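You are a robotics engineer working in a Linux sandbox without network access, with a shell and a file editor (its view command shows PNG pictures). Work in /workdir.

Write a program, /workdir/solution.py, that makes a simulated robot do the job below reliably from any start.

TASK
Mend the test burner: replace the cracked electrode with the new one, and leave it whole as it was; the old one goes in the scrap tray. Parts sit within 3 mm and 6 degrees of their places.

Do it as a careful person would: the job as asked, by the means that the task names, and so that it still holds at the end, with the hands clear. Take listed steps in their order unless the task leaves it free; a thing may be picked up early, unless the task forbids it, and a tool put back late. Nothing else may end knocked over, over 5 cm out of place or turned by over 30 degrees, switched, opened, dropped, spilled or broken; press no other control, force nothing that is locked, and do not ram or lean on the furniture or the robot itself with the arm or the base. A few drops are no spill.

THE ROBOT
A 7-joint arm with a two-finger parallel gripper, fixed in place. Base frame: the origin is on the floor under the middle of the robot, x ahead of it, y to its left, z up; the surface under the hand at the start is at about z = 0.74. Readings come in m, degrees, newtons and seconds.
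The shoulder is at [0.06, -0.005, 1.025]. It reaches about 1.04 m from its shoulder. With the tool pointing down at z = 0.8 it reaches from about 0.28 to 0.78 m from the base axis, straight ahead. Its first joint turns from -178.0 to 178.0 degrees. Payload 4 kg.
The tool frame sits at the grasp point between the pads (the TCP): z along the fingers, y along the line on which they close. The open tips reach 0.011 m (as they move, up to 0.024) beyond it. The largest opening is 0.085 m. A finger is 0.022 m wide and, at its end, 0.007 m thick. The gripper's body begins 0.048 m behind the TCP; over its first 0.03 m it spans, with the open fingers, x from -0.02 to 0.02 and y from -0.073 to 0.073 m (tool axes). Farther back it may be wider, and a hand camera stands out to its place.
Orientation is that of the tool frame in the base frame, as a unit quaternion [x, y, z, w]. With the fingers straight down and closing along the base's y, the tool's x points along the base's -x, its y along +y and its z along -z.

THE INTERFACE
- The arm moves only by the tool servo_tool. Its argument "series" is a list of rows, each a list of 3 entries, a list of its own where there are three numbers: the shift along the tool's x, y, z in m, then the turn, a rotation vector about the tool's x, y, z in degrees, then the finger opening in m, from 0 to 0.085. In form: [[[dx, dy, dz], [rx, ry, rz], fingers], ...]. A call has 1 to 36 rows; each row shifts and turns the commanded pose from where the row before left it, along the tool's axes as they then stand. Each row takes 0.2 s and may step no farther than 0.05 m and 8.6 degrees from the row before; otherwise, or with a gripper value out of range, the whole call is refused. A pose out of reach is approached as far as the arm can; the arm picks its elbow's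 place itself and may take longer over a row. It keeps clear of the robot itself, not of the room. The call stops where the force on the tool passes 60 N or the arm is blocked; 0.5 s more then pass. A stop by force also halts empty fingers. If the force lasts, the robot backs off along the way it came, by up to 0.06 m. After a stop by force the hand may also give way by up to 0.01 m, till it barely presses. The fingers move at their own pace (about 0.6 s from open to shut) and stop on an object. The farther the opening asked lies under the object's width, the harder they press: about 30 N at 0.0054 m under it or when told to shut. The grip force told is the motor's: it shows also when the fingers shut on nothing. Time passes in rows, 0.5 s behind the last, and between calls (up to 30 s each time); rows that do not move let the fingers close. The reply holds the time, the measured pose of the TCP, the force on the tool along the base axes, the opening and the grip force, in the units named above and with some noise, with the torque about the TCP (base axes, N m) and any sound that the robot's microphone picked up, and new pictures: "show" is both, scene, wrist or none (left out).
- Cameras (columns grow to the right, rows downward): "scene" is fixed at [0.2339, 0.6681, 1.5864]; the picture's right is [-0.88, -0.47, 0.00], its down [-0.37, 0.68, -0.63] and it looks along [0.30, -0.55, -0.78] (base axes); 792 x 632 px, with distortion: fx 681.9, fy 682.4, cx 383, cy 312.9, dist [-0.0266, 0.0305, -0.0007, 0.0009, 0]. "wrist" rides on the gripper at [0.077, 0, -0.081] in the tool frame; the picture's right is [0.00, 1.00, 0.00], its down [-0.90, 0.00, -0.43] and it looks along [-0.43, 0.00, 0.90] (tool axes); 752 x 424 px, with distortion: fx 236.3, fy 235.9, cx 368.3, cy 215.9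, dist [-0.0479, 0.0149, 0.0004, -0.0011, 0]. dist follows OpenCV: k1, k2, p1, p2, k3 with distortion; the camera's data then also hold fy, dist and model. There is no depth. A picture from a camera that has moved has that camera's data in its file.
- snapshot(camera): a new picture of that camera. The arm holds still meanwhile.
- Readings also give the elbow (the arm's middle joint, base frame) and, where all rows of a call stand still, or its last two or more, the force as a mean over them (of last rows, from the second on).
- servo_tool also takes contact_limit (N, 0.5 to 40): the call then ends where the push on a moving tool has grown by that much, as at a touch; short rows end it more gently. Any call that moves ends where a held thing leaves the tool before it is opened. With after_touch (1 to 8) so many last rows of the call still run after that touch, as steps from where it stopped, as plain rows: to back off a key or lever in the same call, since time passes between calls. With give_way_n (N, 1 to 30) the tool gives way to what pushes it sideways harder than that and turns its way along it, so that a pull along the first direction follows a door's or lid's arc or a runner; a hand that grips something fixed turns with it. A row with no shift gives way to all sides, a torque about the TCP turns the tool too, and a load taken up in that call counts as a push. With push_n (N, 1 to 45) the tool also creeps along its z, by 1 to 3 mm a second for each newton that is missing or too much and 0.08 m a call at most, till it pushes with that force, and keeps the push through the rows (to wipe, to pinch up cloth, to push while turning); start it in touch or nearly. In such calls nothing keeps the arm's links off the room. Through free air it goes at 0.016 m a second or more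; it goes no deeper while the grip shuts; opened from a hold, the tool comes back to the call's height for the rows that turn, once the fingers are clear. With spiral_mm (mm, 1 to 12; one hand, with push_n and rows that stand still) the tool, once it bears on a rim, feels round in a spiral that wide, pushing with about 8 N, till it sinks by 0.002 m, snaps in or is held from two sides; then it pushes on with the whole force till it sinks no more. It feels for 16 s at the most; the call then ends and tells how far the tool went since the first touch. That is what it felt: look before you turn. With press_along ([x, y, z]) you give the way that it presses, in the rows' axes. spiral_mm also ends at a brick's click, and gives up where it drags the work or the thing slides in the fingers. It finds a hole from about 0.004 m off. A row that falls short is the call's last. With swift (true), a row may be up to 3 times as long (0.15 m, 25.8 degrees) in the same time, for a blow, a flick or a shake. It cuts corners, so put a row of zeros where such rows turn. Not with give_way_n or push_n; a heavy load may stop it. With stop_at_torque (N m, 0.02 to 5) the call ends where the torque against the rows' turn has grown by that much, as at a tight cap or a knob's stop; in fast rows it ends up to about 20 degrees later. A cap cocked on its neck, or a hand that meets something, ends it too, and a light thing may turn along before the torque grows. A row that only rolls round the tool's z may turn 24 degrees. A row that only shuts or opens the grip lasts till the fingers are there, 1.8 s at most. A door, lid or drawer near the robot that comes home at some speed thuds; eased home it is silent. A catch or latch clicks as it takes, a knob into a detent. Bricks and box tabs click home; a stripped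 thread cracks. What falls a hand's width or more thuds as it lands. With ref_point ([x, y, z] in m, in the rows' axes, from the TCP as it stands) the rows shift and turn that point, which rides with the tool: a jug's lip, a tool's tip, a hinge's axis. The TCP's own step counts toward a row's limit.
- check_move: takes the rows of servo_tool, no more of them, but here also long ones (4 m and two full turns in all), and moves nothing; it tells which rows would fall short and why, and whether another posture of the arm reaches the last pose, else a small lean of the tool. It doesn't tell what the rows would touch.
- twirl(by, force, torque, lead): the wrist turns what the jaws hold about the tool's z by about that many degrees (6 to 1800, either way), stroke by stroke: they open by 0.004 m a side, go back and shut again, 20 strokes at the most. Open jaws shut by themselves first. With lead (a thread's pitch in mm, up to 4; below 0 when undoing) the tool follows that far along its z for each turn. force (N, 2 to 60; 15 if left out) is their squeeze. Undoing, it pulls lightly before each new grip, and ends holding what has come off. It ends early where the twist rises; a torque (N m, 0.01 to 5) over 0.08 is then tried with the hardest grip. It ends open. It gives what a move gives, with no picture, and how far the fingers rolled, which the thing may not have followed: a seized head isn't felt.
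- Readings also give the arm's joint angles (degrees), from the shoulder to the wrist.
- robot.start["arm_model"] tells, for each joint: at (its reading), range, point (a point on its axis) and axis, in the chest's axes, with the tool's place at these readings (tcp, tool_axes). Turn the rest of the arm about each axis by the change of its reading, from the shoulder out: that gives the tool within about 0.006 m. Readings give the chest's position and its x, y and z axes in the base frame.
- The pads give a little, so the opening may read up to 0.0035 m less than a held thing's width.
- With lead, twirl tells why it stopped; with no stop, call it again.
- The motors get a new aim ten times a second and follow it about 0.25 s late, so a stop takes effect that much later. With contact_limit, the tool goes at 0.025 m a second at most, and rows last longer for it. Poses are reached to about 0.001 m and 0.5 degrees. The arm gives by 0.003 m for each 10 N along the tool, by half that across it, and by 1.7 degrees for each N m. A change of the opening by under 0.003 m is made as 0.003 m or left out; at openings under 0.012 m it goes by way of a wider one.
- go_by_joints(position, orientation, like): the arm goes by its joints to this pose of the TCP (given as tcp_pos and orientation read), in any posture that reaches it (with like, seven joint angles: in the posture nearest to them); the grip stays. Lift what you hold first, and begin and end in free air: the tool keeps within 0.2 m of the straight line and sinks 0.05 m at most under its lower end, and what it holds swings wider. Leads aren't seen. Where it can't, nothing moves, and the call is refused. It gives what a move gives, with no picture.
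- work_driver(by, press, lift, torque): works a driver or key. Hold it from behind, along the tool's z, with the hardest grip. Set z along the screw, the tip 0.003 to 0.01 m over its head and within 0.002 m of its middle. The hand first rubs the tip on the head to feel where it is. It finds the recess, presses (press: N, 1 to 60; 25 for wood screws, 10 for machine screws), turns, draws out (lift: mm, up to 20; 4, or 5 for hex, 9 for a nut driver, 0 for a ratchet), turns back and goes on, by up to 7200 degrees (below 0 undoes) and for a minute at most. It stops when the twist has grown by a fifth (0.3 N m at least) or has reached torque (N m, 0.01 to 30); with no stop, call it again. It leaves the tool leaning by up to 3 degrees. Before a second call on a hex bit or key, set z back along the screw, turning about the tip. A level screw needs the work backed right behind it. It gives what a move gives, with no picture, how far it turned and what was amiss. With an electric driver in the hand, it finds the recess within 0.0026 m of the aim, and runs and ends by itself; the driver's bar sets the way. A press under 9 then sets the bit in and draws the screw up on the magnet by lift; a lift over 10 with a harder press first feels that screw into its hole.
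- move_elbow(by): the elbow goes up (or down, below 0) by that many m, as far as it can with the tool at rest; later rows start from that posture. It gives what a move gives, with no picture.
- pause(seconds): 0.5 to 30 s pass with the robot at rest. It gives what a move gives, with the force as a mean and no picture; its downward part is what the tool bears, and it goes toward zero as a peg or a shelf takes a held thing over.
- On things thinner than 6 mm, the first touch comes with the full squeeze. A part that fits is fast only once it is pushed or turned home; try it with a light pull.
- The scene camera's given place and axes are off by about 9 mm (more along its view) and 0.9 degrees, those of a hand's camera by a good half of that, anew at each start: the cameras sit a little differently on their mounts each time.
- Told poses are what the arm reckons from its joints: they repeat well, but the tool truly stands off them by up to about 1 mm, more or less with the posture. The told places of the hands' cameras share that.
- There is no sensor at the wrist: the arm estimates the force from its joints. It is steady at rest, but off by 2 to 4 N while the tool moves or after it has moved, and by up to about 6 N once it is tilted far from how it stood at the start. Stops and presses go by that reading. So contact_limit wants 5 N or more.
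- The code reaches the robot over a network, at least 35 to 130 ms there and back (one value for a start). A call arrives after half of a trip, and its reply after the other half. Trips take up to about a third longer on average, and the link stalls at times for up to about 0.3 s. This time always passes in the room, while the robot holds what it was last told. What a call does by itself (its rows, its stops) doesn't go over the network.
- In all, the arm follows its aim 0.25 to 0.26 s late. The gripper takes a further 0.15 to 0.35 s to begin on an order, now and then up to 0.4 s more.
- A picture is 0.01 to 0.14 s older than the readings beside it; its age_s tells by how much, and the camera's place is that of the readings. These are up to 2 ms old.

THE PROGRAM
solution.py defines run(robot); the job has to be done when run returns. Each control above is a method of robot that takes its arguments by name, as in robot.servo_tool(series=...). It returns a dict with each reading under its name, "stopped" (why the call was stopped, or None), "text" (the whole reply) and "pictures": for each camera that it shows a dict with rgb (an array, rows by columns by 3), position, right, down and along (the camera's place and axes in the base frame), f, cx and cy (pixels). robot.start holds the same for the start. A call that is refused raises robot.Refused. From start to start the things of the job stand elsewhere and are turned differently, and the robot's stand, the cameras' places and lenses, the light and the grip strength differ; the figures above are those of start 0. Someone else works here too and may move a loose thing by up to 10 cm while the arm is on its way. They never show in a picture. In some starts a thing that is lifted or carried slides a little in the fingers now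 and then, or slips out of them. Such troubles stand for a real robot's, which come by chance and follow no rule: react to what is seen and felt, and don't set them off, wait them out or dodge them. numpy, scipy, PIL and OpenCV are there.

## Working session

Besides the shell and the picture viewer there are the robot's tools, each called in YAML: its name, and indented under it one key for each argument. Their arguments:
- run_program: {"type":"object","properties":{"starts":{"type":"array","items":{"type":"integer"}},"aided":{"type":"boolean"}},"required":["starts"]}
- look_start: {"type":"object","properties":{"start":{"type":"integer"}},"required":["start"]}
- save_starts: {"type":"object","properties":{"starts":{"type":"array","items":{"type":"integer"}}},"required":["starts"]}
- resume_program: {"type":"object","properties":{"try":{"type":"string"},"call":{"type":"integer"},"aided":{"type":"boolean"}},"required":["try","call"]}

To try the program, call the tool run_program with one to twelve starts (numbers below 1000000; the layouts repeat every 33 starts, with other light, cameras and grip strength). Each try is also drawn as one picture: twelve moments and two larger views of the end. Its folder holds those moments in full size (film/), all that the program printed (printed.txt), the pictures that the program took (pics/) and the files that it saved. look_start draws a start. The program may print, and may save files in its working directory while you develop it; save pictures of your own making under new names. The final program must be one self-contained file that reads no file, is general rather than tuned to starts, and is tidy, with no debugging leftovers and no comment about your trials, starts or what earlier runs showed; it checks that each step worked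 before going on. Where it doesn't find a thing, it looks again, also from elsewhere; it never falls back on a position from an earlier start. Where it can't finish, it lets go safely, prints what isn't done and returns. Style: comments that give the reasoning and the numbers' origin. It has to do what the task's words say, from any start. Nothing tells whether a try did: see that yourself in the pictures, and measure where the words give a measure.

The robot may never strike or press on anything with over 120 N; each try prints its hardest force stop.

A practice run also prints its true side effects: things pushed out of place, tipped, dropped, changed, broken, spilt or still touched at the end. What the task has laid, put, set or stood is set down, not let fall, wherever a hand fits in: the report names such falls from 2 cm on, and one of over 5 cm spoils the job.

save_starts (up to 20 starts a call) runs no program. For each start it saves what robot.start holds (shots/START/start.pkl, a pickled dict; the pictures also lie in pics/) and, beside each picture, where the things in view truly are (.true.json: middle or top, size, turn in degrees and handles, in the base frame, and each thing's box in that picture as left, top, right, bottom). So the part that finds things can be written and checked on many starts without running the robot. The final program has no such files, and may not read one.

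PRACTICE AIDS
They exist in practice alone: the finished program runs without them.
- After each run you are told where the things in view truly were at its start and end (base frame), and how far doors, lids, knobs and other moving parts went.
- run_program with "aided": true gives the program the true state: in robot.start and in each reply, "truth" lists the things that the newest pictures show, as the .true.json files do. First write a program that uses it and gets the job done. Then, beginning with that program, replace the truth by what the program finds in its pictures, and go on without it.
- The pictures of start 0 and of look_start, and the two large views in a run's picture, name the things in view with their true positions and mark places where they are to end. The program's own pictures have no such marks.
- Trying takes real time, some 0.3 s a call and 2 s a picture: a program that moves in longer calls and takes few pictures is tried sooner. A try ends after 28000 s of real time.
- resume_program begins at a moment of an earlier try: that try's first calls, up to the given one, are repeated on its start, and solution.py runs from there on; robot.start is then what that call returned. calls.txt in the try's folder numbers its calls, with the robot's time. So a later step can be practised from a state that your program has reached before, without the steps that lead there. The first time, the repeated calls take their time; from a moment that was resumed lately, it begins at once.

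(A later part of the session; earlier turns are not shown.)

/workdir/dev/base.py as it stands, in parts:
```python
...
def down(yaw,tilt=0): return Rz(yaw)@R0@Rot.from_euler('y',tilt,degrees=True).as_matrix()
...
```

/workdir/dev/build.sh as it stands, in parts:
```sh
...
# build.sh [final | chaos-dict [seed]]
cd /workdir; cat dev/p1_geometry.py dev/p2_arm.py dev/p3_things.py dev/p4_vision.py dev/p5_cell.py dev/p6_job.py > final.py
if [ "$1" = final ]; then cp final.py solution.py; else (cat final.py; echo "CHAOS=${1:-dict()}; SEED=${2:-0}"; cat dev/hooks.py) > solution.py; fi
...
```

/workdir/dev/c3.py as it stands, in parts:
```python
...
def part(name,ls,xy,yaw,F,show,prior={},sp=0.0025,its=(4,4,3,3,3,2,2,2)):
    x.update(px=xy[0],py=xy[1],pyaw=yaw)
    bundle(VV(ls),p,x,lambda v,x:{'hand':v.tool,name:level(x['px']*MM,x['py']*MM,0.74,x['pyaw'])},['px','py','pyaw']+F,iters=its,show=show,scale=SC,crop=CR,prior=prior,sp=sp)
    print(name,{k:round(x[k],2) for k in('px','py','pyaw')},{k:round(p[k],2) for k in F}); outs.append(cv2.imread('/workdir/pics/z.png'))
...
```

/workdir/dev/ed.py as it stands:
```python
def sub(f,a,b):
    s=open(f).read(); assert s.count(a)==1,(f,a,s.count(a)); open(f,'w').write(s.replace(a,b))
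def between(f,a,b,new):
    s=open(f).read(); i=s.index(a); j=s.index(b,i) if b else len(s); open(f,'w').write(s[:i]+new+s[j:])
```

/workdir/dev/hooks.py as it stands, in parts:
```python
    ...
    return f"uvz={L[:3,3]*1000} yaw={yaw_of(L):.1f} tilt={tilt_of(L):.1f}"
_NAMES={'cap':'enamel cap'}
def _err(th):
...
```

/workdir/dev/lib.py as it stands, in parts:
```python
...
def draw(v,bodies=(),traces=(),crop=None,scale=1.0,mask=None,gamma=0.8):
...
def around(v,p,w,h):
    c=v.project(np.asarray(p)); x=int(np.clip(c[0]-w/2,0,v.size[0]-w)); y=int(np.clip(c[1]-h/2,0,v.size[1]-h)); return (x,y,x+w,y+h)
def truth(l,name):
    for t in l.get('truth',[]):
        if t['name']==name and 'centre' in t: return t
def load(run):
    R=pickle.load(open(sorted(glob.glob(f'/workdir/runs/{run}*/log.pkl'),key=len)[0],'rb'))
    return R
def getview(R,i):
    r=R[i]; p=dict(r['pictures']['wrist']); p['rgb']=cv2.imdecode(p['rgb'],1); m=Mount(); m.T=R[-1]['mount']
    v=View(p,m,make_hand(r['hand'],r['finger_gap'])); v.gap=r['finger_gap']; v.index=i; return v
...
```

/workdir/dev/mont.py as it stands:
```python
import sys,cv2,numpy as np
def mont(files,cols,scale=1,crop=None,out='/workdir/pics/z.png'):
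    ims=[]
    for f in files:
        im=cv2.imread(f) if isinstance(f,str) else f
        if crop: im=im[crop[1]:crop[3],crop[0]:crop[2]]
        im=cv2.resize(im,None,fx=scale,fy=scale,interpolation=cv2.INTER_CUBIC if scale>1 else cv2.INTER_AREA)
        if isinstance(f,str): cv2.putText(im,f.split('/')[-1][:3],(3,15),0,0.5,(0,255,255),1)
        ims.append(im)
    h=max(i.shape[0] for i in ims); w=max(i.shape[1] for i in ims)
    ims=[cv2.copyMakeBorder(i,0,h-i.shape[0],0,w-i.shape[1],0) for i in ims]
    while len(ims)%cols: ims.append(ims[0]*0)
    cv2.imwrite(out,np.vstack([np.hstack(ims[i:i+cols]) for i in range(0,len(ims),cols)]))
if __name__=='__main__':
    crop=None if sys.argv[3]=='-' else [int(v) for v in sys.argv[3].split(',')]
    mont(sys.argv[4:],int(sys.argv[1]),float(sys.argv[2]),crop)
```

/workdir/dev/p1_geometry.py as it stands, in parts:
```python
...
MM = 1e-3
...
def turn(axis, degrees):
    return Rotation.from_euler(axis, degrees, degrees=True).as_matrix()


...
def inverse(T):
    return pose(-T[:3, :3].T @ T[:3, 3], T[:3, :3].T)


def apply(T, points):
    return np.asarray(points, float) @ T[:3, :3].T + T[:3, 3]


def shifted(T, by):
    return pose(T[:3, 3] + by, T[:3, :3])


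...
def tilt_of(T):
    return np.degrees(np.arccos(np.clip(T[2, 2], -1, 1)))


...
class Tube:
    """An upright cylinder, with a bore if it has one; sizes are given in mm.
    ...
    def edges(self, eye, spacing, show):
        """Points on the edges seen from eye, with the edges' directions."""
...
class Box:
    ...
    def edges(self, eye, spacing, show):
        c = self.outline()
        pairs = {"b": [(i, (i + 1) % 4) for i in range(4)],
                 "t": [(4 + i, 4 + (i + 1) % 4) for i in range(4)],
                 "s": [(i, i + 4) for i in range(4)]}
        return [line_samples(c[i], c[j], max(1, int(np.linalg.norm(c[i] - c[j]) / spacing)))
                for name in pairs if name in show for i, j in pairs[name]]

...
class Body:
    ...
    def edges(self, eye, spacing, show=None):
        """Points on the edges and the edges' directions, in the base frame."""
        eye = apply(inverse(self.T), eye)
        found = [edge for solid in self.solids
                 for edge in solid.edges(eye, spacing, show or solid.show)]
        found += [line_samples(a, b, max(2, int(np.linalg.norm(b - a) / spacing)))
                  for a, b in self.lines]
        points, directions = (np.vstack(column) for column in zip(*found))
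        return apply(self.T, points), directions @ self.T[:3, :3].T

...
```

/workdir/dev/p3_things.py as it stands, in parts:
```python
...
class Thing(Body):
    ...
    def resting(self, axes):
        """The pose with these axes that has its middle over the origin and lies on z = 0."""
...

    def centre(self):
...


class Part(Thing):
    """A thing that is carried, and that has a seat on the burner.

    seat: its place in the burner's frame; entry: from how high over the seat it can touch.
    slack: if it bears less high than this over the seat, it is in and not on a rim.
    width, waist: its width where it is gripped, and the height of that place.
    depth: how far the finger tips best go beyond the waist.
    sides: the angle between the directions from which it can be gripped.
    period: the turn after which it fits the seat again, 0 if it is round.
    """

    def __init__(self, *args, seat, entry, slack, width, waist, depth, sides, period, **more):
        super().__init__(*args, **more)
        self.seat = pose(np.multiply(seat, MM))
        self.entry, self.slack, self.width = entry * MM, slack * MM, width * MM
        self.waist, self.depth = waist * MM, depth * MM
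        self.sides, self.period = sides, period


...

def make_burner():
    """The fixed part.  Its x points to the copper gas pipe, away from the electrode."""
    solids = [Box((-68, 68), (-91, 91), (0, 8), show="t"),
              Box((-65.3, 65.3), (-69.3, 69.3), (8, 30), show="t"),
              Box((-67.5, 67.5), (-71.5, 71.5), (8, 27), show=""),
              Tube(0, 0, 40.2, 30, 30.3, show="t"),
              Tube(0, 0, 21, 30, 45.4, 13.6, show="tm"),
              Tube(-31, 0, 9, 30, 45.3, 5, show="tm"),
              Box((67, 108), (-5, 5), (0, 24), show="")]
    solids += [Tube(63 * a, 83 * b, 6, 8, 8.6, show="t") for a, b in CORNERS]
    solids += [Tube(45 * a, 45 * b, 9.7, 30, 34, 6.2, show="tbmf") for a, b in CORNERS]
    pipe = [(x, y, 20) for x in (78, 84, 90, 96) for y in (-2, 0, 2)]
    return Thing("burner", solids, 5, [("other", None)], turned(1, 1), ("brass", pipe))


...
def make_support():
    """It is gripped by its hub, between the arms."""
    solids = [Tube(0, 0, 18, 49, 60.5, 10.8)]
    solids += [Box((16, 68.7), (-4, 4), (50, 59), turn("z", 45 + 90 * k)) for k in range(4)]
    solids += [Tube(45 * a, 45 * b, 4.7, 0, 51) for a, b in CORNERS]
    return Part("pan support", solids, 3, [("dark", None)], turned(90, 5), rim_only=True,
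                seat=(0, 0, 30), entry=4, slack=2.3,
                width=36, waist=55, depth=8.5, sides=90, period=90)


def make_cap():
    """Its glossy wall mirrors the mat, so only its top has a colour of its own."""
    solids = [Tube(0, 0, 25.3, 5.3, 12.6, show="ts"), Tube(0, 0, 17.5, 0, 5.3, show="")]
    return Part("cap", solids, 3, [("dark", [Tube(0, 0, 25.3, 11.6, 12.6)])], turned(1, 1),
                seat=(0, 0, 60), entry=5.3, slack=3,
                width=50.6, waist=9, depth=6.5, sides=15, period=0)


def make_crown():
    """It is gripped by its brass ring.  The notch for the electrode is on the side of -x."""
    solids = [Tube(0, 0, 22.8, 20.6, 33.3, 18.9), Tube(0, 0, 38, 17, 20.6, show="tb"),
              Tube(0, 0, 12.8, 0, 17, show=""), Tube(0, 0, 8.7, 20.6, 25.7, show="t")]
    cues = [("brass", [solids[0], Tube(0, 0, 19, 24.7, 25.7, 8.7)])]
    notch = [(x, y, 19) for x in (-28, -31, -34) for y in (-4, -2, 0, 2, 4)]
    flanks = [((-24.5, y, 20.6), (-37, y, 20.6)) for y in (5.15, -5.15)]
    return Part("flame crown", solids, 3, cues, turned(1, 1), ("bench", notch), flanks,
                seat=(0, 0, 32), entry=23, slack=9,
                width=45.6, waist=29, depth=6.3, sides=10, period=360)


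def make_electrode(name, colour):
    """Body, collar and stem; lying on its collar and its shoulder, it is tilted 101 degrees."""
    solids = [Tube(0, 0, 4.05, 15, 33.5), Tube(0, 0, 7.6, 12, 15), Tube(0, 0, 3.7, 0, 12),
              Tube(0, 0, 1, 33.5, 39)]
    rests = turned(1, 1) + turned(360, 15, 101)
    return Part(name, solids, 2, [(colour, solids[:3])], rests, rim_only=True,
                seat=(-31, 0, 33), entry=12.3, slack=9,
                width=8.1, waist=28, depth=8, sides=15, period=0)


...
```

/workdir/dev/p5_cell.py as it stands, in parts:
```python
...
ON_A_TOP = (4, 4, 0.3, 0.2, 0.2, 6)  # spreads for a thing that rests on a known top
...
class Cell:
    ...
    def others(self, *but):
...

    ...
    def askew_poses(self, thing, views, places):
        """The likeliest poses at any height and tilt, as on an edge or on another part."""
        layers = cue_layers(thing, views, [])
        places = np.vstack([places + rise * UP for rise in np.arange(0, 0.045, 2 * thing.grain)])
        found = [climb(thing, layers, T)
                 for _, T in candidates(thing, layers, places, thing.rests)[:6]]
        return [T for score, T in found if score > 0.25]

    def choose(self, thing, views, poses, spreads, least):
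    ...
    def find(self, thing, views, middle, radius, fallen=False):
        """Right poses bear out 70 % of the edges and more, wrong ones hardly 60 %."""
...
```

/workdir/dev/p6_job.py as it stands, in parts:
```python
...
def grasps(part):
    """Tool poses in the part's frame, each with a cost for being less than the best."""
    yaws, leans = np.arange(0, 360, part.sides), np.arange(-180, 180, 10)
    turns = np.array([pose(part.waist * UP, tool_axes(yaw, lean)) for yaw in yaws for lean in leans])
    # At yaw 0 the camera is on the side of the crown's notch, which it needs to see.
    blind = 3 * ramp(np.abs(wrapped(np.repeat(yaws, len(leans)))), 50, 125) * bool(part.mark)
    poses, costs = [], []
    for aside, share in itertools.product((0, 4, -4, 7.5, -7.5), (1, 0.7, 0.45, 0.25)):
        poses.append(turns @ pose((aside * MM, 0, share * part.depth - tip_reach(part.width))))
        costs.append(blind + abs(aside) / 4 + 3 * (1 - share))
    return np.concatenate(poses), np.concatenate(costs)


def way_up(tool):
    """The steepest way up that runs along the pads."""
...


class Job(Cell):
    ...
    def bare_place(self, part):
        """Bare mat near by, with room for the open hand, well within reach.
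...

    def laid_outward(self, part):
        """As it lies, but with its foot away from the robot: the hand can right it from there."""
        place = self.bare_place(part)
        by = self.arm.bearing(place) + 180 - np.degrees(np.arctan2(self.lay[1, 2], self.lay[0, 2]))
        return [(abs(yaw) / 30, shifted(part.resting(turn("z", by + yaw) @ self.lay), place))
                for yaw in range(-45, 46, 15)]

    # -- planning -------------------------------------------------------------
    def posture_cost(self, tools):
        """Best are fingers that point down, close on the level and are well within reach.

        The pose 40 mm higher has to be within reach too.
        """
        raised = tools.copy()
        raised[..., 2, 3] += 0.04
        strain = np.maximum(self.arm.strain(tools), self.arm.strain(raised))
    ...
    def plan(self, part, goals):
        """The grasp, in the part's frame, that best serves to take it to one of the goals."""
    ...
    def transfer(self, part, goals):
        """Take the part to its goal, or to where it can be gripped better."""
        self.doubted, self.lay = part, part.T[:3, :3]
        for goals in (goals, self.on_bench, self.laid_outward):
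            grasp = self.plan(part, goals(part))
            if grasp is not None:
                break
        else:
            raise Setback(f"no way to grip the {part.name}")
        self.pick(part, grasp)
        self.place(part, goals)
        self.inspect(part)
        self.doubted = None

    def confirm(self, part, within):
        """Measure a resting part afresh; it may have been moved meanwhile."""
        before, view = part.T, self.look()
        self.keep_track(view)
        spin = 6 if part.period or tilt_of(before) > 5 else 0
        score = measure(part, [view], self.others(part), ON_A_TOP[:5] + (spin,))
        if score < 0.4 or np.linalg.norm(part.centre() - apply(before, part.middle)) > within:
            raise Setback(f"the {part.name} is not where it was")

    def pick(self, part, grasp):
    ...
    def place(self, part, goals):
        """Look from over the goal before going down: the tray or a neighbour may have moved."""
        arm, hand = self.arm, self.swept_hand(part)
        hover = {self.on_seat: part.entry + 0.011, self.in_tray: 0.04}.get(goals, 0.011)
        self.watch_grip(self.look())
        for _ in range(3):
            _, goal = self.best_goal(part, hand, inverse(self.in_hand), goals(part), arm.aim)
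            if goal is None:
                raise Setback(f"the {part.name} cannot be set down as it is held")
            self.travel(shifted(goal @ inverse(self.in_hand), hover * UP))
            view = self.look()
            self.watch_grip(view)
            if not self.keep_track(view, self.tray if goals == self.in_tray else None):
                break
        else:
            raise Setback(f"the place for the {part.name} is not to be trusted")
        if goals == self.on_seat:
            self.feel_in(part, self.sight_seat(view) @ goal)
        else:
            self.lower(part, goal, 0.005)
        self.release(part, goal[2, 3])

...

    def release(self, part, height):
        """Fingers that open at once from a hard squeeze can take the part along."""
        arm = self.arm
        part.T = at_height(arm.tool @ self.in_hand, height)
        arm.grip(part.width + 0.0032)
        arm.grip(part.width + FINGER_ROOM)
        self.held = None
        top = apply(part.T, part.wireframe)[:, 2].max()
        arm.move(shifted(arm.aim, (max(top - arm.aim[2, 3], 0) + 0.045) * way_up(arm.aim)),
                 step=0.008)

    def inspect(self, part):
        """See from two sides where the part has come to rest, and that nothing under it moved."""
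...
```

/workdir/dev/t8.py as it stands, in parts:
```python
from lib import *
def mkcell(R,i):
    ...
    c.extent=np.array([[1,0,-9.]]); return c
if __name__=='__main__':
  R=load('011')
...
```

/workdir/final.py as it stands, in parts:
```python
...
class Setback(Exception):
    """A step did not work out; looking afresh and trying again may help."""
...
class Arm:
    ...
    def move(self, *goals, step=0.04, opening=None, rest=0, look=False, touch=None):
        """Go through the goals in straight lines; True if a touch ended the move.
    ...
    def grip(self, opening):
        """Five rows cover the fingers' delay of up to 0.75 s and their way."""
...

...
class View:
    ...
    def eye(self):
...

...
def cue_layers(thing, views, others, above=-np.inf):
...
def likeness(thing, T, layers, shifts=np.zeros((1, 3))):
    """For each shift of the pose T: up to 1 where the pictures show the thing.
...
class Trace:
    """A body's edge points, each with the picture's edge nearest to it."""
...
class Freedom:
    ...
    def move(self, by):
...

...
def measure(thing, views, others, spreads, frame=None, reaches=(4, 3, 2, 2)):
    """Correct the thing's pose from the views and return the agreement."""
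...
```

```bash
cd /workdir; sed -n '/CHAOS drop cap/,/TRANSFER flame crown/p' runs/020_start21/log.txt | grep -v "measure cap \[[0-9]*, [0-9]*\] 0.[0-5]" | cut -c1-220; sed -n '/TRANSFER cap on_seat/,/TRANSFER pan/p' runs/020_start21/log.txt | cut -c1-220; cd dev;  python3 - <<'E'
from lib import *
R=load('020_start21'); ims=[]
for i in (15,18,19,20,21,22):
    v=getview(R,i); t=truth(R[i],'enamel cap')
    im=draw(v,[],crop=around(v,t['centre'],140,120),scale=3.5); cv2.putText(im,f"{i} tilt {t['tilt']}",(3,15),0,0.6,(0,255,255),2); ims.append(im)
mont(ims,3)
E
```

```text
 131.9 c50  p17       CHAOS drop cap uvz=[-0.26 67.3  70.6 ] yaw=0.0 tilt=0.3
 133.9 c51  p17       SETBACK travel chaos drop
 133.9 c51  p17    free_hand
 135.9 c52  p17    LOCATE cap
 143.8 c56  p19      measure cap [18, 19] 0.63 uvz=[ 10.01 131.92  -0.16] yaw=-36.8 tilt=0.0 moved=[-2.51  1.95 -0.16]   ERR=[ 0.09 -0.34 -0.6 ] true yaw=114.0 tilt=180
 143.8 c56  p19     choose cap False None 
 143.8 c56  p19      measure cap [18, 19] 0.68 uvz=[  9.59 132.17  -6.97] yaw=-51.4 tilt=5.1 moved=[-2.46  1.66 -7.  ]   ERR=[ 0.14 -0.63 -7.44] true yaw=114.0 tilt=180
 143.8 c56  p19      measure cap [18, 19] 0.86 uvz=[  9.51 132.1   -6.83] yaw=-68.0 tilt=5.0 moved=[-0.45  0.14 -1.35]   ERR=[ 0.15 -0.65 -7.29] true yaw=114.0 tilt=180
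 143.8 c56  p19      measure cap [18, 19] 0.76 uvz=[136.36 -31.54  47.94] yaw=-41.5 tilt=34.3 moved=[-0.27 -0.52 -0.66]   ERR=[207.33 -23.81  46.4 ] true yaw=114.0 tilt=180
 143.8 c56  p19      measure cap [18, 19] 0.93 uvz=[-185.86   65.92   34.3 ] yaw=-54.4 tilt=40.5 moved=[ 1.81  1.37 -3.71]   ERR=[ -94.59 -188.42   32.35] true yaw=114.0 tilt=180
 143.8 c56  p19     choose cap True uvz=[136.36 -31.54  47.94] yaw=-41.5 tilt=34.3  ERR=[207.33 -23.81  46.4 ] true yaw=114.0 tilt=180
 143.8 c56  p19    === TRANSFER cap on_bench cpu=45
 143.8 c56  p19     plan rel yaw=178 lean=26 aside=7.5 depth=2.9 strain=0.81
 143.8 c56  p19     pick
 154.7 c59  p20       measure cap [20] 0.18 uvz=[135.2  -31.68  47.96] yaw=-41.1 tilt=34.3 moved=[-0.73 -0.91  0.02]   ERR=[206.6  -24.72  46.42] true yaw=114.0 tilt=180
 154.7 c59  p20       SETBACK confirm the cap is not where it was
 154.7 c59  p20    free_hand
 155.6 c60  p20    LOCATE cap
 167.4 c65  p22      measure cap [21, 22] 0.60 uvz=[ 14.24 128.74  -0.22] yaw=-48.4 tilt=0.1 moved=[-3.28  1.12 -0.22]   ERR=[ 5.32  0.4  -0.66] true yaw=114.0 tilt=180
 167.4 c65  p22     choose cap False None 
 167.4 c65  p22      measure cap [21, 22] 0.79 uvz=[ 10.01 131.71  -6.8 ] yaw=-45.6 tilt=8.8 moved=[-7.4   0.33 -6.88]   ERR=[ 1.2  -0.39 -7.32] true yaw=114.0 tilt=180
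 167.4 c65  p22      measure cap [21, 22] 0.83 uvz=[  9.77 131.92  -7.16] yaw=-70.2 tilt=8.9 moved=[-3.21  0.29 -4.24]   ERR=[ 0.89 -0.43 -7.68] true yaw=114.0 tilt=180
 167.4 c65  p22     choose cap False None 
 178.5 c70  p24      measure cap [23, 24] 0.82 uvz=[ 14.96 127.75  -0.03] yaw=-38.9 tilt=0.0 moved=[-2.06  0.94 -0.03]   ERR=[ 6.54  0.22 -0.47] true yaw=114.0 tilt=180
 178.5 c70  p24     choose cap True uvz=[ 14.96 127.75  -0.03] yaw=-38.9 tilt=0.0  ERR=[ 6.54  0.22 -0.47] true yaw=114.0 tilt=180
 178.5 c70  p24    === TRANSFER flame crown on_bench cpu=50
 379.6 c171 p58    === TRANSFER cap on_seat cpu=62
 379.6 c171 p58     plan rel yaw=99 lean=0 aside=-0.0 depth=6.5 strain=0.51
 379.6 c171 p58     pick
 386.8 c174 p59       measure cap [59] 0.74 uvz=[ 12.57 127.84   0.02] yaw=-38.9 tilt=0.1 moved=[-1.74 -1.63  0.06]   ERR=[ 4.8  -1.41 -0.42] true yaw=114.0 tilt=180
 388.7 c176 p60       measure cap [60] 0.54 uvz=[ 13.42 126.89   0.12] yaw=-38.9 tilt=0.3 moved=[ 1.29 -0.08  0.09]   ERR=[ 6.09 -1.49 -0.33] true yaw=114.0 tilt=180
 394.7 c180 p61      grip cap [61] 0.63 uvz=[ 13.97 126.42   0.03] yaw=-39.0 tilt=1.3 inhand waist=[ 0.85  0.07 14.47] gap=0.0508  ERR=[ 6.92 -1.45 -0.41] true yaw=114.0 tilt=180
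 396.3 c181 p61     place
 397.1 c182 p62      grip cap [62] 0.64 0.70 0.14 0.07 uvz=[ 13.58 126.88   7.11] yaw=-39.0 tilt=2.1 inhand waist=[ 0.42  0.11 15.06] gap=0.0508  ERR=[ 6.4  -0.42 -1.34] true yaw=114.0 tilt=180
 403.6 c184 p63      grip cap [63] 0.71 0.83 0.18 0.28 uvz=[-2.04  0.69 74.31] yaw=-0.2 tilt=2.1 inhand waist=[-1.2  -0.01 17.05] gap=0.0508  ERR=[ 4.59  1.5  -3.13] true yaw=153.0 tilt=178
 403.6 c184 p63      measure burner [63] 0.87 uvz=[0. 0. 0.] yaw=-0.0 tilt=0.0 moved=[-0.09 -0.11 -0.37]  
 407.7 c186 p63      lowered to uvz=[-0.15  0.08 59.63] yaw=-0.0 tilt=0.1 height=4.3 force [1.2, 0.2, 1.6]
 410.0 c188 p64      grip cap [64] 0.77 0.49 0.31 0.23 uvz=[-0.27  0.03 73.2 ] yaw=-0.3 tilt=3.1 inhand waist=[-1.25  0.   16.71] gap=0.0508  ERR=[ 4.4   2.34 -2.25] true yaw=153.0 tilt=180
 414.1 c190 p64      lowered to uvz=[-1.21  0.37 59.63] yaw=-0.0 tilt=0.1 height=4.7 force [0.1, 2.0, 2.3]
 416.6 c192 p65      grip cap [65] 0.78 0.41 0.26 0.24 uvz=[-2.19  1.15 72.81] yaw=0.0 tilt=2.4 inhand waist=[-1.44 -0.08 16.63] gap=0.0508  ERR=[ 4.19  1.72 -2.64] true yaw=154.0 tilt=180
 420.3 c194 p65      lowered to uvz=[ 0.92 -0.2  59.63] yaw=-0.0 tilt=0.1 height=5.2 force [0.0, 0.7, 0.5]
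 423.4 c196 p66      grip cap [66] 0.77 0.68 0.26 0.30 uvz=[ 0.69 -0.06 72.92] yaw=-0.1 tilt=1.8 inhand waist=[-1.55 -0.15 16.55] gap=0.0508  ERR=[ 4.02  1.88 -1.52] true yaw=153.0 tilt=180
 427.0 c198 p66      lowered to uvz=[-0.43 -0.98 59.63] yaw=-0.0 tilt=0.1 height=5.4 force [0.6, 0.1, 0.8]
 428.8 c200 p67      grip cap [67] 0.75 0.76 0.41 0.40 uvz=[-0.7  -1.31 72.37] yaw=-0.2 tilt=1.5 inhand waist=[-1.74 -0.16 16.56] gap=0.0508  ERR=[ 3.89  1.99 -2.07] true yaw=153.0 tilt=180
 432.2 c202 p67      lowered to uvz=[ 0.14  1.14 59.63] yaw=-0.0 tilt=0.1 height=5.1 force [-0.3, 0.9, 1.3]
 434.6 c204 p68      grip cap [68] 0.75 0.61 0.34 0.38 uvz=[ 0.07  1.35 72.02] yaw=-0.0 tilt=1.4 inhand waist=[-1.98 -0.26 16.7 ] gap=0.0508  ERR=[ 3.52  1.46 -2.42] true yaw=153.0 tilt=180
 438.2 c206 p68      lowered to uvz=[-2.27  0.65 59.63] yaw=-0.0 tilt=0.1 height=5.2 force [-0.2, 0.2, 1.0]
 440.6 c208 p69      grip cap [69] 0.75 0.76 0.34 0.23 uvz=[-2.9   0.28 72.48] yaw=-0.0 tilt=1.2 inhand waist=[-2.4  -0.24 16.95] gap=0.0508  ERR=[ 3.18  1.57 -1.96] true yaw=153.0 tilt=180
 444.2 c210 p69      lowered to uvz=[ 1.98 -0.49 59.63] yaw=-0.0 tilt=0.1 height=4.9 force [-0.5, 0.9, 1.6]
 446.6 c212 p70      grip cap [70] 0.97 1.00 0.28 0.36 uvz=[ 0.34 -0.33 70.38] yaw=-0.9 tilt=1.8 inhand waist=[-4.7  -0.14 18.  ] gap=0.0508  ERR=[ 1.62  0.25 -4.07] true yaw=153.0 tilt=180
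 450.4 c214 p70      lowered to uvz=[-1.49 -0.7  59.63] yaw=-0.0 tilt=0.1 height=3.0 force [0.7, 0.3, 1.1]
 452.7 c216 p71      grip cap [71] 0.98 0.98 0.54 0.40 uvz=[-1.3  -0.61 72.05] yaw=-0.2 tilt=0.4 inhand waist=[-5.45 -0.1  18.9 ] gap=0.0508  ERR=[ 0.8  -0.04 -4.39] true yaw=154.0 tilt=180
 456.8 c218 p71      lowered to uvz=[ 1.2   0.86 59.63] yaw=-0.0 tilt=0.1 height=2.1 force [-0.1, 1.0, 1.4]
 462.8 c221 p71     inspect
 468.4 c224 p73      measure cap [72, 73] 1.00 uvz=[ 1.41  0.19 60.8 ] yaw=-0.1 tilt=0.3 moved=[ 0.11 -0.56  0.8 ]   ERR=[ 0.19 -0.5  -5.64] true yaw=154.0 tilt=180
 468.4 c224 p73      measure flame crown [72, 73] 0.92 uvz=[-0.37 -0.48 31.48] yaw=-2.3 tilt=1.6 moved=[-0.21 -0.52 -0.21]   ERR=[ 0.45  0.2  -0.62] true yaw=-137.0 tilt=0
 468.4 c224 p73    === TRANSFER pan support on_seat cpu=65
```

View /workdir/pics/z.png

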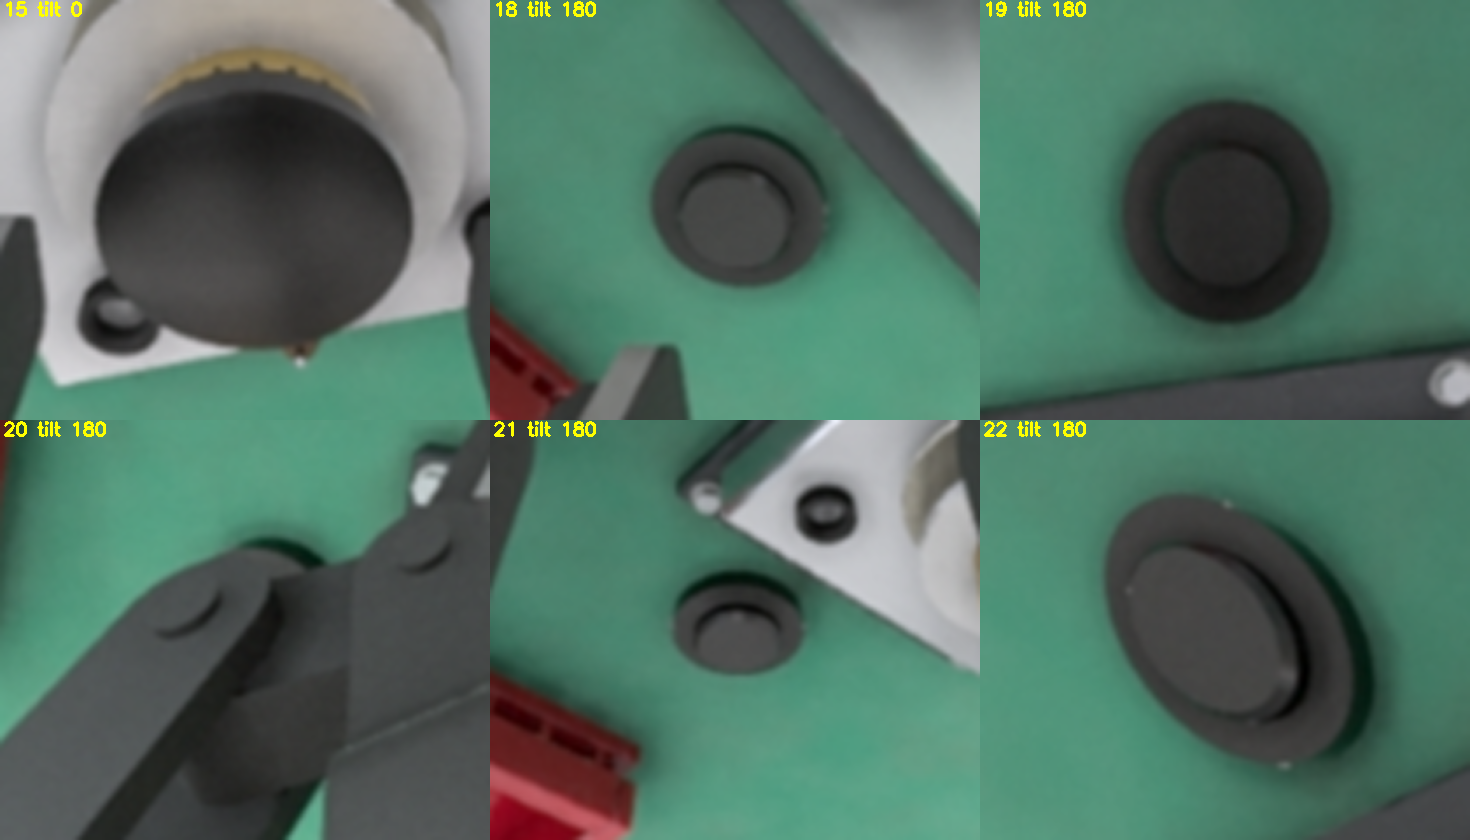

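```bash
cd /workdir; sed -n '/CHAOS drop cap/,/TRANSFER flame crown/p' runs/020_start17/log.txt | grep  "choose\|CHAOS\|SETB\|MOVED\|TRANS\|plan" | cut -c1-190 | head -40; sed -n '/held thing left/,$p' runs/020_start17/log.txt | grep  "choose\|CHAOS\|SETB\|MOVED\|TRANS\|plan" | cut -c1-190;  grep -B12 "flame crown is not where it was set" runs/020_start30/log.txt | cut -c1-200; cd dev;  python3 - <<'E'
from lib import *
R=load('020_start17'); ims=[]
for i in (24,25,26,27,28,43,44,45):
    v=getview(R,i); t=truth(R[i],'enamel cap')
    if not t: continue
    im=draw(v,[],crop=around(v,t['centre'],150,130),scale=2.6); cv2.putText(im,f"{i} tilt {t['tilt']}",(3,15),0,0.6,(0,255,255),2); ims.append(im); print(i,t['centre'])
mont(ims,4)
E
```

```text
 196.0 c67  p23       CHAOS drop cap uvz=[ 0.3  78.46 61.96] yaw=-0.0 tilt=0.2
 198.3 c68  p23       SETBACK travel chaos drop
 208.6 c73  p25     choose cap False None 
 208.6 c73  p25     choose cap True uvz=[191.34  48.19  40.26] yaw=-6.2 tilt=19.3  ERR=[200.96  74.23  39.6 ] true yaw=135.0 tilt=180
 208.6 c73  p25    === TRANSFER cap on_bench cpu=76
 208.6 c73  p25     plan None
 208.6 c73  p25     plan None
 208.6 c73  p25     plan rel yaw=333 lean=12 aside=7.5 depth=4.5 strain=0.95
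 224.2 c76  p26       SETBACK confirm the cap is not where it was
 239.2 c81  p28     choose cap False None 
 239.2 c81  p28     choose cap True uvz=[ 180.43 -114.43   24.53] yaw=-57.6 tilt=58.8  ERR=[303.33 -53.53  21.19] true yaw=135.0 tilt=180
 239.2 c81  p28    === TRANSFER cap on_bench cpu=87
 239.2 c81  p28     plan None
 239.2 c81  p28     plan None
 239.2 c81  p28     plan None
 239.2 c81  p28     SETBACK transfer no way to grip the cap
 258.5 c87  p30     choose cap False None 
 258.5 c87  p30     choose cap True uvz=[ 167.18 -179.36   38.45] yaw=-54.2 tilt=44.7  ERR=[ 340.19 -107.76   36.33] true yaw=135.0 tilt=180
 258.5 c87  p30    === TRANSFER cap on_bench cpu=93
 258.5 c87  p30     plan None
 258.5 c87  p30     plan None
 258.5 c87  p30     plan None
 258.5 c87  p30     SETBACK transfer no way to grip the cap
 277.7 c94  p32     choose cap False None 
 277.7 c94  p32     choose cap False None 
 288.8 c99  p34     choose cap False None 
 288.8 c99  p34     choose cap True uvz=[ 182.45 -107.17   39.22] yaw=-45.5 tilt=59.6  ERR=[297.35 -43.27  35.81] true yaw=135.0 tilt=180
 288.8 c99  p34    === TRANSFER cap on_bench cpu=103
 288.8 c99  p34     plan None
 288.8 c99  p34     plan None
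 288.8 c99  p34     plan None
 288.8 c99  p34     SETBACK transfer no way to grip the cap
 308.7 c105 p36     choose cap False None 
 308.7 c105 p36     choose cap True uvz=[ 166.92 -181.13   35.48] yaw=-52.0 tilt=42.8  ERR=[ 341.31 -109.03   33.5 ] true yaw=135.0 tilt=180
 308.7 c105 p36    === TRANSFER cap on_bench cpu=111
 308.7 c105 p36     plan None
 308.7 c105 p36     plan None
 308.7 c105 p36     plan None
 308.7 c105 p36     SETBACK transfer no way to grip the cap
 327.4 c112 p38     choose cap False None 
 602.2 c233 p79       SETBACK travel the arm was stopped: stopped in row 19: the held thing left the tool; the commanded pose is now the measured one
 613.7 c239 p81     choose cap True uvz=[ 21.97 144.24  -0.26] yaw=-43.0 tilt=0.0  ERR=[ 1.42  0.36 -0.56] true yaw=-123.0 tilt=0
 613.7 c239 p81    === TRANSFER cap on_seat cpu=165
 613.7 c239 p81     plan rel yaw=90 lean=0 aside=-0.0 depth=6.5 strain=0.69
 655.2 c261 p88    === TRANSFER pan support on_seat cpu=166
 655.2 c261 p88     plan rel yaw=137 lean=0 aside=-0.0 depth=8.5 strain=0.27
 185.2 c77  p26    === TRANSFER flame crown on_bench cpu=50
 185.2 c77  p26     plan rel yaw=290 lean=0 aside=-0.0 depth=6.3 strain=0.68
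 185.2 c77  p26     pick
 190.9 c79  p27       measure flame crown [27] 0.89 uvz=[ 0.12  0.05 32.09] yaw=3.9 tilt=0.1 moved=[0.01 0.13 0.09]   ERR=[ 0.11 -0.19  0.02] true yaw=-131.0 tilt=0
 192.8 c81  p28       measure flame crown [28] 0.84 uvz=[ 0.11  0.36 32.04] yaw=4.2 tilt=0.2 moved=[-0.26  0.2  -0.05]   ERR=[-0.15  0.01 -0.03] true yaw=-131.0 tilt=0
 198.2 c85  p29      grip flame crown [29] 0.78 uvz=[ 0.17 -0.25 32.05] yaw=4.2 tilt=0.6 inhand waist=[ 0.15 -0.   16.16] gap=0.0455  ERR=[ 0.22 -0.39 -0.02] true yaw=-131.0 tilt=0
 200.9 c86  p29     place
 201.7 c87  p30      grip flame crown [30] 0.78 0.52 0.39 0.33 uvz=[-0.05 -0.07 59.39] yaw=4.7 tilt=0.7 inhand waist=[ 0.1  -0.04 16.21] gap=0.0455  ERR=[-0.11 -0.41  0.32] true yaw=-131.0 tilt=0
 209.3 c89  p31      grip flame crown [31] 0.80 0.54 0.43 0.36 uvz=[ -49.45 -162.81   10.65] yaw=-25.6 tilt=0.1 inhand waist=[ 0.22 -0.   16.07] gap=0.0455  ERR=[-0.72 -0.4  -0.42] true yaw=-161.0 til
 212.9 c91  p31      lowered to uvz=[ -49.56 -162.61    0.  ] yaw=-25.3 tilt=0.0 height=0.1 force [0.2, -4.1, 2.8]
 219.1 c94  p31     inspect
 224.3 c97  p33      measure flame crown [32, 33] 0.29 uvz=[ -47.69 -162.3     1.  ] yaw=-27.5 tilt=3.1 moved=[0.32 0.6  0.98]   ERR=[6.58 8.57 0.91] true yaw=-160.0 tilt=0
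 224.3 c97  p33      SETBACK inspect the flame crown is not where it was set down
24 [0.201, 0.605, 0.747]
25 [0.201, 0.605, 0.747]
26 [0.201, 0.605, 0.747]
27 [0.201, 0.605, 0.747]
28 [0.201, 0.605, 0.747]
43 [0.201, 0.605, 0.747]
44 [0.201, 0.605, 0.747]
45 [0.201, 0.605, 0.747]
```

View /workdir/pics/z.png

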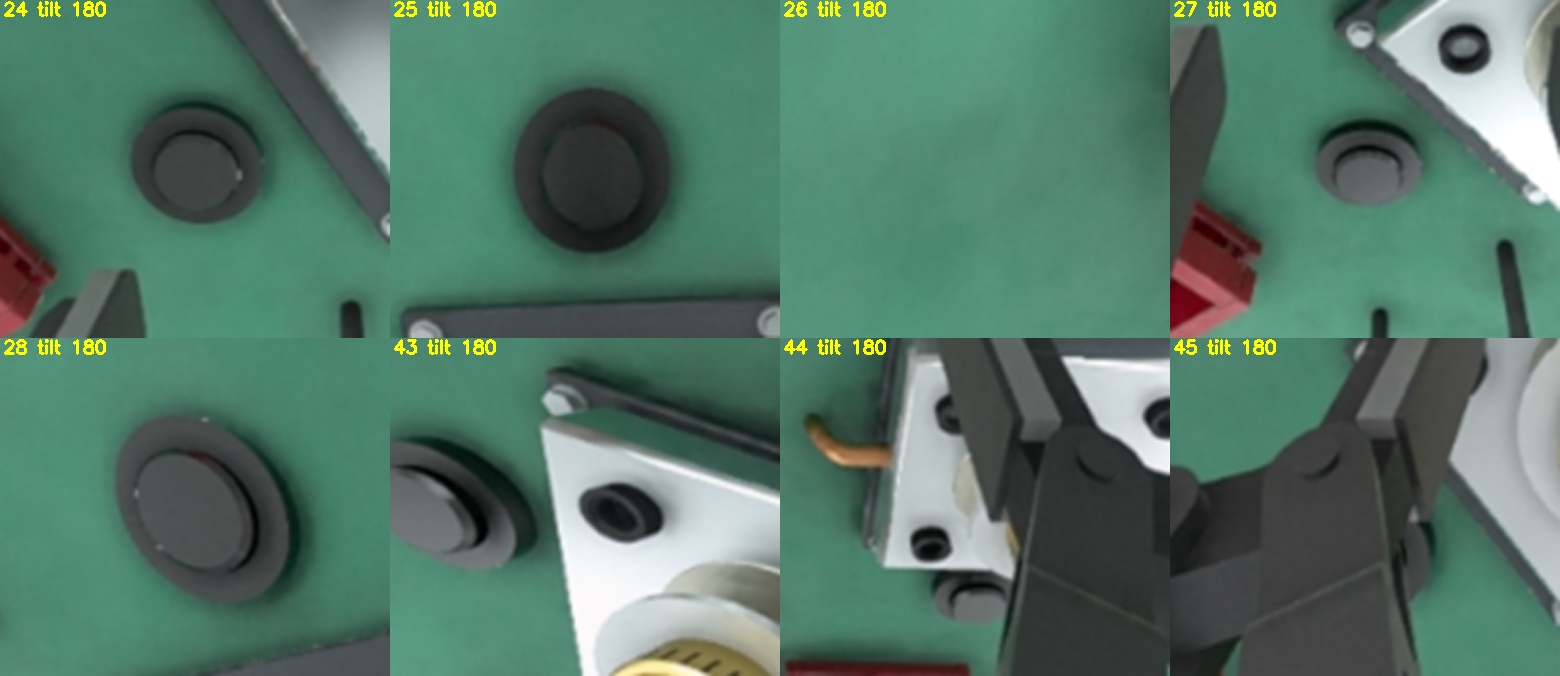

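```bash
cd /workdir; cat > solution.py <<'E'
import numpy as np
def run(robot):
    def say(tag,r):
        t=[t for t in r.get('truth',[]) if t['name']=='flame crown']
        print(tag,r['tcp_pos'],r['finger_gap'],r['force'],r['ft_torque'],t and (t[0]['centre'],t[0]['tilt']))
    z=[0,0,0]
    say('0',robot.servo_tool(series=[[z,z,0.0]]*1,show='wrist'))
    for g in (0.0488,0.052,0.0555,0.0596,0.07):
        say(g,robot.servo_tool(series=[[z,z,g]]*5,show='wrist'))
    say('up',robot.servo_tool(series=[[[0,0,-0.008],z,0.07]]*4,show='wrist'))
E
```

```text
(no output)
```

resume_program:
  try: "020_start30"
  call: 91
  aided: true

```text
start 30: the program ran to its end; ended at 224 s after 7 calls; force stops 0; side effects: none; picture: runs/021_start30/film.png
truly, at the start (base frame, m): new electrode middle [0.273, 0.412, 0.759], turned 16.0 degrees; flame crown middle [0.297, 0.509, 0.789], turned -135.0 degrees; enamel cap middle [0.297, 0.509, 0.807], turned -45.0 degrees; pan support middle [0.297, 0.509, 0.801], turned -45.0 degrees; cracked electrode middle [0.275, 0.487, 0.792], turned -45.0 degrees; scrap tray top [0.12, 0.757, 0.746], turned -45.0 degrees; electrode board middle [0.474, 0.403, 0.749], turned -45.0 degrees; leaflet middle [0.499, 0.613, 0.873], turned -52.0 degrees
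truly, at the end (base frame, m): new electrode middle [0.273, 0.412, 0.759], turned 16.0 degrees; flame crown middle [0.372, 0.352, 0.757], turned -159.0 degrees; enamel cap middle [0.188, 0.618, 0.747], turned -51.0 degrees; pan support middle [0.077, 0.521, 0.771], turned -45.0 degrees; cracked electrode middle [0.276, 0.487, 0.792], turned -67.0 degrees; scrap tray top [0.12, 0.757, 0.746], turned -45.0 degrees; electrode board middle [0.474, 0.403, 0.749], turned -45.0 degrees; leaflet middle [0.499, 0.613, 0.873], turned -52.0 degrees
0 [0.3775, 0.3591, 0.7855] 0.0455 [0.5, -3.7, 2.1] [0.47, -0.07, 0.1] ([0.378, 0.359, 0.757], 0)
0.0488 [0.3775, 0.3591, 0.7855] 0.0488 [-0.3, -3.6, 2.3] [0.34, -0.09, 0.1] ([0.376, 0.358, 0.757], 2)
0.052 [0.3775, 0.3591, 0.7855] 0.052 [-0.2, -3.3, 2.0] [0.35, -0.09, 0.1] ([0.376, 0.357, 0.757], 3)
0.0555 [0.3776, 0.3591, 0.7854] 0.056 [-0.2, -3.4, 2.1] [0.36, -0.1, 0.11] ([0.374, 0.355, 0.758], 4)
0.0596 [0.3775, 0.359, 0.7854] 0.06 [-0.4, -3.6, 2.1] [0.35, -0.07, 0.11] ([0.372, 0.353, 0.757], 3)
0.07 [0.3775, 0.3591, 0.7855] 0.07 [-0.4, -3.3, 2.1] [0.34, -0.1, 0.12] ([0.372, 0.352, 0.757], 0)
up [0.3775, 0.359, 0.8176] 0.07 [1.6, -1.9, 0.7] [0.15, 0.19, -0.1] ([0.372, 0.352, 0.757], 0)
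```

```bash
cd /workdir/dev; python3 - <<'E'
from ed import *
f='p6_job.py'
sub(f,'''        """Fingers that open at once from a hard squeeze can take the part along."""
''','')
sub(f,'''        arm.grip(part.width + 0.0032)
''','')
sub(f,'''    # -- planning ---''','''    def turned_over(self, part):
        """On its rim, leaning so far that it tips onto its foot; the hand can turn it no farther.

        The cap's middle passes over its rim's edge at 85 degrees.
        """
        place, spins = self.bare_place(part), [turn("z", spin) for spin in range(0, 360, part.sides)]
        return [((tilt - 60) / 3, shifted(part.resting(axes @ spin), place))
                for tilt in (80, 75, 70, 60) for axes in turned(360, 30, tilt) for spin in spins]

    # -- planning ---''')
between(f,'        self.doubted, self.lay = part','    def confirm','''        self.doubted, self.lay = part, part.T[:3, :3]
        part.choose_hold()
        detours = [self.turned_over] if tilt_of(part.T) > 120 else [self.on_bench]
        for goals in [goals] + detours + [self.laid_outward]:
            grasp = self.plan(part, goals(part))
            if grasp is not None:
                break
        else:
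            raise Setback(f"no way to grip the {part.name}")
        self.pick(part, grasp)
        self.place(part, goals)
        if goals != self.turned_over:
            self.inspect(part)
            self.doubted = None

''')
sub(f,'''        arm.move(shifted(arm.aim, (max(top - arm.aim[2, 3], 0) + 0.045) * way_up(arm.aim)),
                 step=0.008)''','''        away = -arm.aim[:3, 2] if tipping else way_up(arm.aim)
        arm.move(shifted(arm.aim, (max(top - arm.aim[2, 3], 0) + 0.045) * away), step=0.008)''')
sub(f,'''    def release(self, part, height):
''','''    def release(self, part, height, tipping):
        """A part that tips comes down on the fingers, which then draw back instead of up."""
''')
sub(f,"self.release(part, goal[2, 3])","self.release(part, goal[2, 3], goals == self.turned_over)")
sub(f,"np.arange(-180, 180, 10)","np.arange(-180, 180, 5)")

f='p3_things.py'
sub(f,'''    width, waist: its width where it is gripped, and the height of that place.
    depth: how far the finger tips best go beyond the waist.
''','''    holds: the width and the height (waist) of the place where it is gripped, and how
        far (depth) the tips best go beyond that; a second is for when it is upside down.
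''')
sub(f,"seat, entry, slack, width, waist, depth, sides, period, **more","seat, entry, slack, holds, sides, period, **more")
sub(f,'''        self.entry, self.slack, self.width = entry * MM, slack * MM, width * MM
        self.waist, self.depth = waist * MM, depth * MM
        self.sides, self.period = sides, period
''','''        self.entry, self.slack, self.holds = entry * MM, slack * MM, np.multiply(holds, MM)
        self.width, self.waist, self.depth = self.holds[0]
        self.sides, self.period = sides, period

    def choose_hold(self):
        self.width, self.waist, self.depth = self.holds[-1 if tilt_of(self.T) > 120 else 0]
''')
sub(f,'''                seat=(0, 0, 30), entry=4, slack=2.3,
                width=36, waist=55, depth=8.5, sides=90, period=90)''','''                seat=(0, 0, 30), entry=4, slack=2.3, holds=[(36, 55, 8.5)], sides=90, period=90)''')
between(f,'def make_cap','def make_crown','''def make_cap():
    """Its glossy wall mirrors the mat, so only its faces have a colour of their own."""
    solids = [Tube(0, 0, 25.3, 5.3, 12.6, show="ts"), Tube(0, 0, 17.5, 0, 5.3, show="t")]
    return Part("cap", solids, 3, [("dark", [Tube(0, 0, 25.3, 8.5, 9.5)])], EITHER_WAY_UP,
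                seat=(0, 0, 60), entry=5.3, slack=3, holds=[(50.6, 9, 6.5)], sides=15, period=0)


''')
sub(f,'''def make_burner():''','''EITHER_WAY_UP = [np.eye(3), turn("y", 180)]


def make_burner():''')
sub(f,'Tube(0, 0, 12.8, 0, 17, show="")','Tube(0, 0, 12.8, 0, 17, show="t")')
sub(f,'''cues, turned(1, 1), ("bench", notch), flanks,
                seat=(0, 0, 32), entry=23, slack=9,
                width=45.6, waist=29, depth=6.3, sides=10, period=360)''','''cues, EITHER_WAY_UP, ("bench", notch), flanks,
                seat=(0, 0, 32), entry=23, slack=9, holds=[(45.6, 29, 6.3), (25.6, 5, 7)],
                sides=10, period=360)''')
sub(f,'''                seat=(-31, 0, 33), entry=12.3, slack=9,
                width=8.1, waist=28, depth=8, sides=15, period=0)''','''                seat=(-31, 0, 33), entry=12.3, slack=9, holds=[(8.1, 28, 8)], sides=15, period=0)''')

f='p1_geometry.py'
sub(f,'''        eye = apply(inverse(self.T), eye)
        found = [edge for solid in self.solids
                 for edge in solid.edges(eye, spacing, show or solid.show)]''','''        eye = apply(inverse(self.T), eye)
        upside_down = str.maketrans("tbmf", "btfm") if self.T[2, 2] < 0 else {}
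        found = [edge for solid in self.solids
                 for edge in solid.edges(eye, spacing, show or solid.show.translate(upside_down))]''')
f='p5_cell.py'
sub(f,'''        """The likeliest poses at any height and tilt, as on an edge or on another part."""
        layers = cue_layers(thing, views, [])
''','''        """The likeliest poses at any height and tilt, as on an edge or on another part.

        The leaflet has pictures of the parts, and the support's hub looks like the cap.
        """
        layers = cue_layers(thing, views, [other for other in self.others(thing)
                                           if other in (self.leaflet, self.support)])
''')
E
cat > t12.py <<'E'
from t8 import *
def test(run,ii,name,tn=None,fallen=True):
    R=load(run); c=mkcell(R,ii[0]); V=[getview(R,i) for i in ii]; t=[x for x in c.things if x.name==name][0]; t.T=None; t0=time.time()
    tr=truth(R[ii[-1]],{'cap':'enamel cap'}.get(name,name)) or truth(R[ii[0]],{'cap':'enamel cap'}.get(name,name))
    ok=c.find(t,V,V[0].hand.T[:3,3],0.2,fallen)
    if ok: print(run,ii,name,'err',(t.centre()-tr['centre'])*1000,'tilt %.0f true %d'%(tilt_of(t.T),tr['tilt']),'edges %.2f like %.2f'%(measure(t,V,c.others(t),ON_A_TOP),likeness(t,t.T,cue_layers(t,V,[]))[0]),'%.1fs'%(time.time()-t0))
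    else: print(run,ii,name,'NOT FOUND',tr and (tr['centre'],tr['tilt']),'%.1fs'%(time.time()-t0))
    return c,t,V
if __name__=='__main__':
    for a in (('020_start21',[18,19]),('020_start21',[21,22]),('020_start21',[23,24]),('020_start17',[24,25]),('020_start17',[27,28]),('020_start17',[80,81]),('020_start7',[18,19]),('020_start7',[24,25]),('020_start30',[18,19])):
        c,t,V=test(*a,'cap')
E
python3 t12.py; cat t10.py | head -20
```

```text
020_start21 [18, 19] cap err [ 0.32 -0.54 -0.32] tilt 179 true 180 edges 0.70 like 0.99 2.5s
020_start21 [21, 22] cap err [ 5.17  0.43 -0.6 ] tilt 0 true 180 edges 0.71 like 1.00 0.4s
020_start21 [23, 24] cap err [ 6.5   0.23 -0.5 ] tilt 0 true 180 edges 0.81 like 0.94 0.4s
020_start17 [24, 25] cap err [ 1.49  0.33 -0.45] tilt 179 true 180 edges 0.76 like 1.00 2.5s
020_start17 [27, 28] cap err [ 2.05  0.14 -0.17] tilt 180 true 180 edges 0.84 like 0.94 2.1s
020_start17 [80, 81] cap err [ 1.42  0.35 -0.56] tilt 0 true 0 edges 0.93 like 0.98 0.4s
020_start7 [18, 19] cap err [ 0.45 -0.26  0.44] tilt 8 true 4 edges 0.83 like 0.67 2.7s
020_start7 [24, 25] cap err [-0.49  0.01  0.03] tilt 0 true 0 edges 0.83 like 0.99 0.4s
020_start30 [18, 19] cap err [-0.41 -0.46 -0.93] tilt 26 true 27 edges 0.81 like 0.30 2.7s
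from t8 import *
import model0
R=load('013_start12'); c=mkcell(R,7); V=[getview(R,i) for i in range(7)]; c.map_bench(V)
class Rb: pass
rb=Rb(); rb.start=dict(R[6],arm_model=model0.MODEL); c.arm=Arm(rb); c.order=[c.new,c.crown,c.cap,c.support]
B=inverse(c.burner.T)
for p in (c.support,c.cap,c.crown):
    t0=time.time(); g=c.plan(p,c.on_bench(p)); pl=c.bare_place(p); print(p.name,apply(B,pl)*1000,time.time()-t0); p.T=level(*pl)
t0=time.time(); g=c.plan(c.old,c.in_tray(c.old)); print(time.time()-t0); c.old.T=None
for yaw in range(0,360,45):
    c.new.T=shifted(c.new.resting(turn('z',yaw)@turn('y',101)),apply(c.burner.T,(-0.05,-0.28,0)))
    for goals in (c.on_seat,c.on_bench,c.laid_outward):
        t0=time.time(); g=c.plan(c.new,goals(c.new))
        if g is not None:
            T=c.new.T@g; w=apply(inverse(g),c.new.waist*UP)*1000
            print(yaw,goals.__name__,f'{time.time()-t0:.1f}s lean at pick',np.degrees(np.arccos(-T[2,2])).round(),'cam up' if T[2,0]>0 else 'cam down','part lean',np.degrees(np.arccos(-g[2,2])).round(),'aside',w[0].round(1),'depth',(tip_reach(c.new.width)*1000-w[2]).round(1)); break
        print('   fail',goals.__name__,time.time()-t0)
```

```bash
cd /workdir/dev; python3 - <<'E'
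from t12 import *
ims=[]
for run,ii in (('020_start21',[18,19]),('020_start21',[21,22]),('020_start21',[23,24]),('020_start21',[59,60]),('020_start17',[27,28])):
    R=load(run); c=mkcell(R,ii[0]); V=[getview(R,i) for i in ii]; t=c.cap
    tr=truth(R[ii[1]],'enamel cap'); t.T=shifted(t.rests[1],np.r_[tr['centre'][:2],c.bench])
    print(measure(t,V,c.others(t),ON_A_TOP),(t.centre()-tr['centre'])*1000)
    for v in V:
        tra=Trace(v,t,c.others(t)+[v.hand],2)
        im=draw(v,[],[tra],crop=around(v,t.centre(),90,90),scale=3.4,gamma=0.6); ims.append(im)
mont(ims,5)
E
```

```text
0.7004405286343612 [ 0.29 -0.59 -0.38]
0.7777777777777778 [ 0.71 -0.51 -0.47]
0.8080808080808081 [ 1.12 -0.73 -0.46]
0.7338935574229691 [ 0.34 -0.29 -0.44]
0.8297872340425532 [ 1.96  0.13 -0.29]
```

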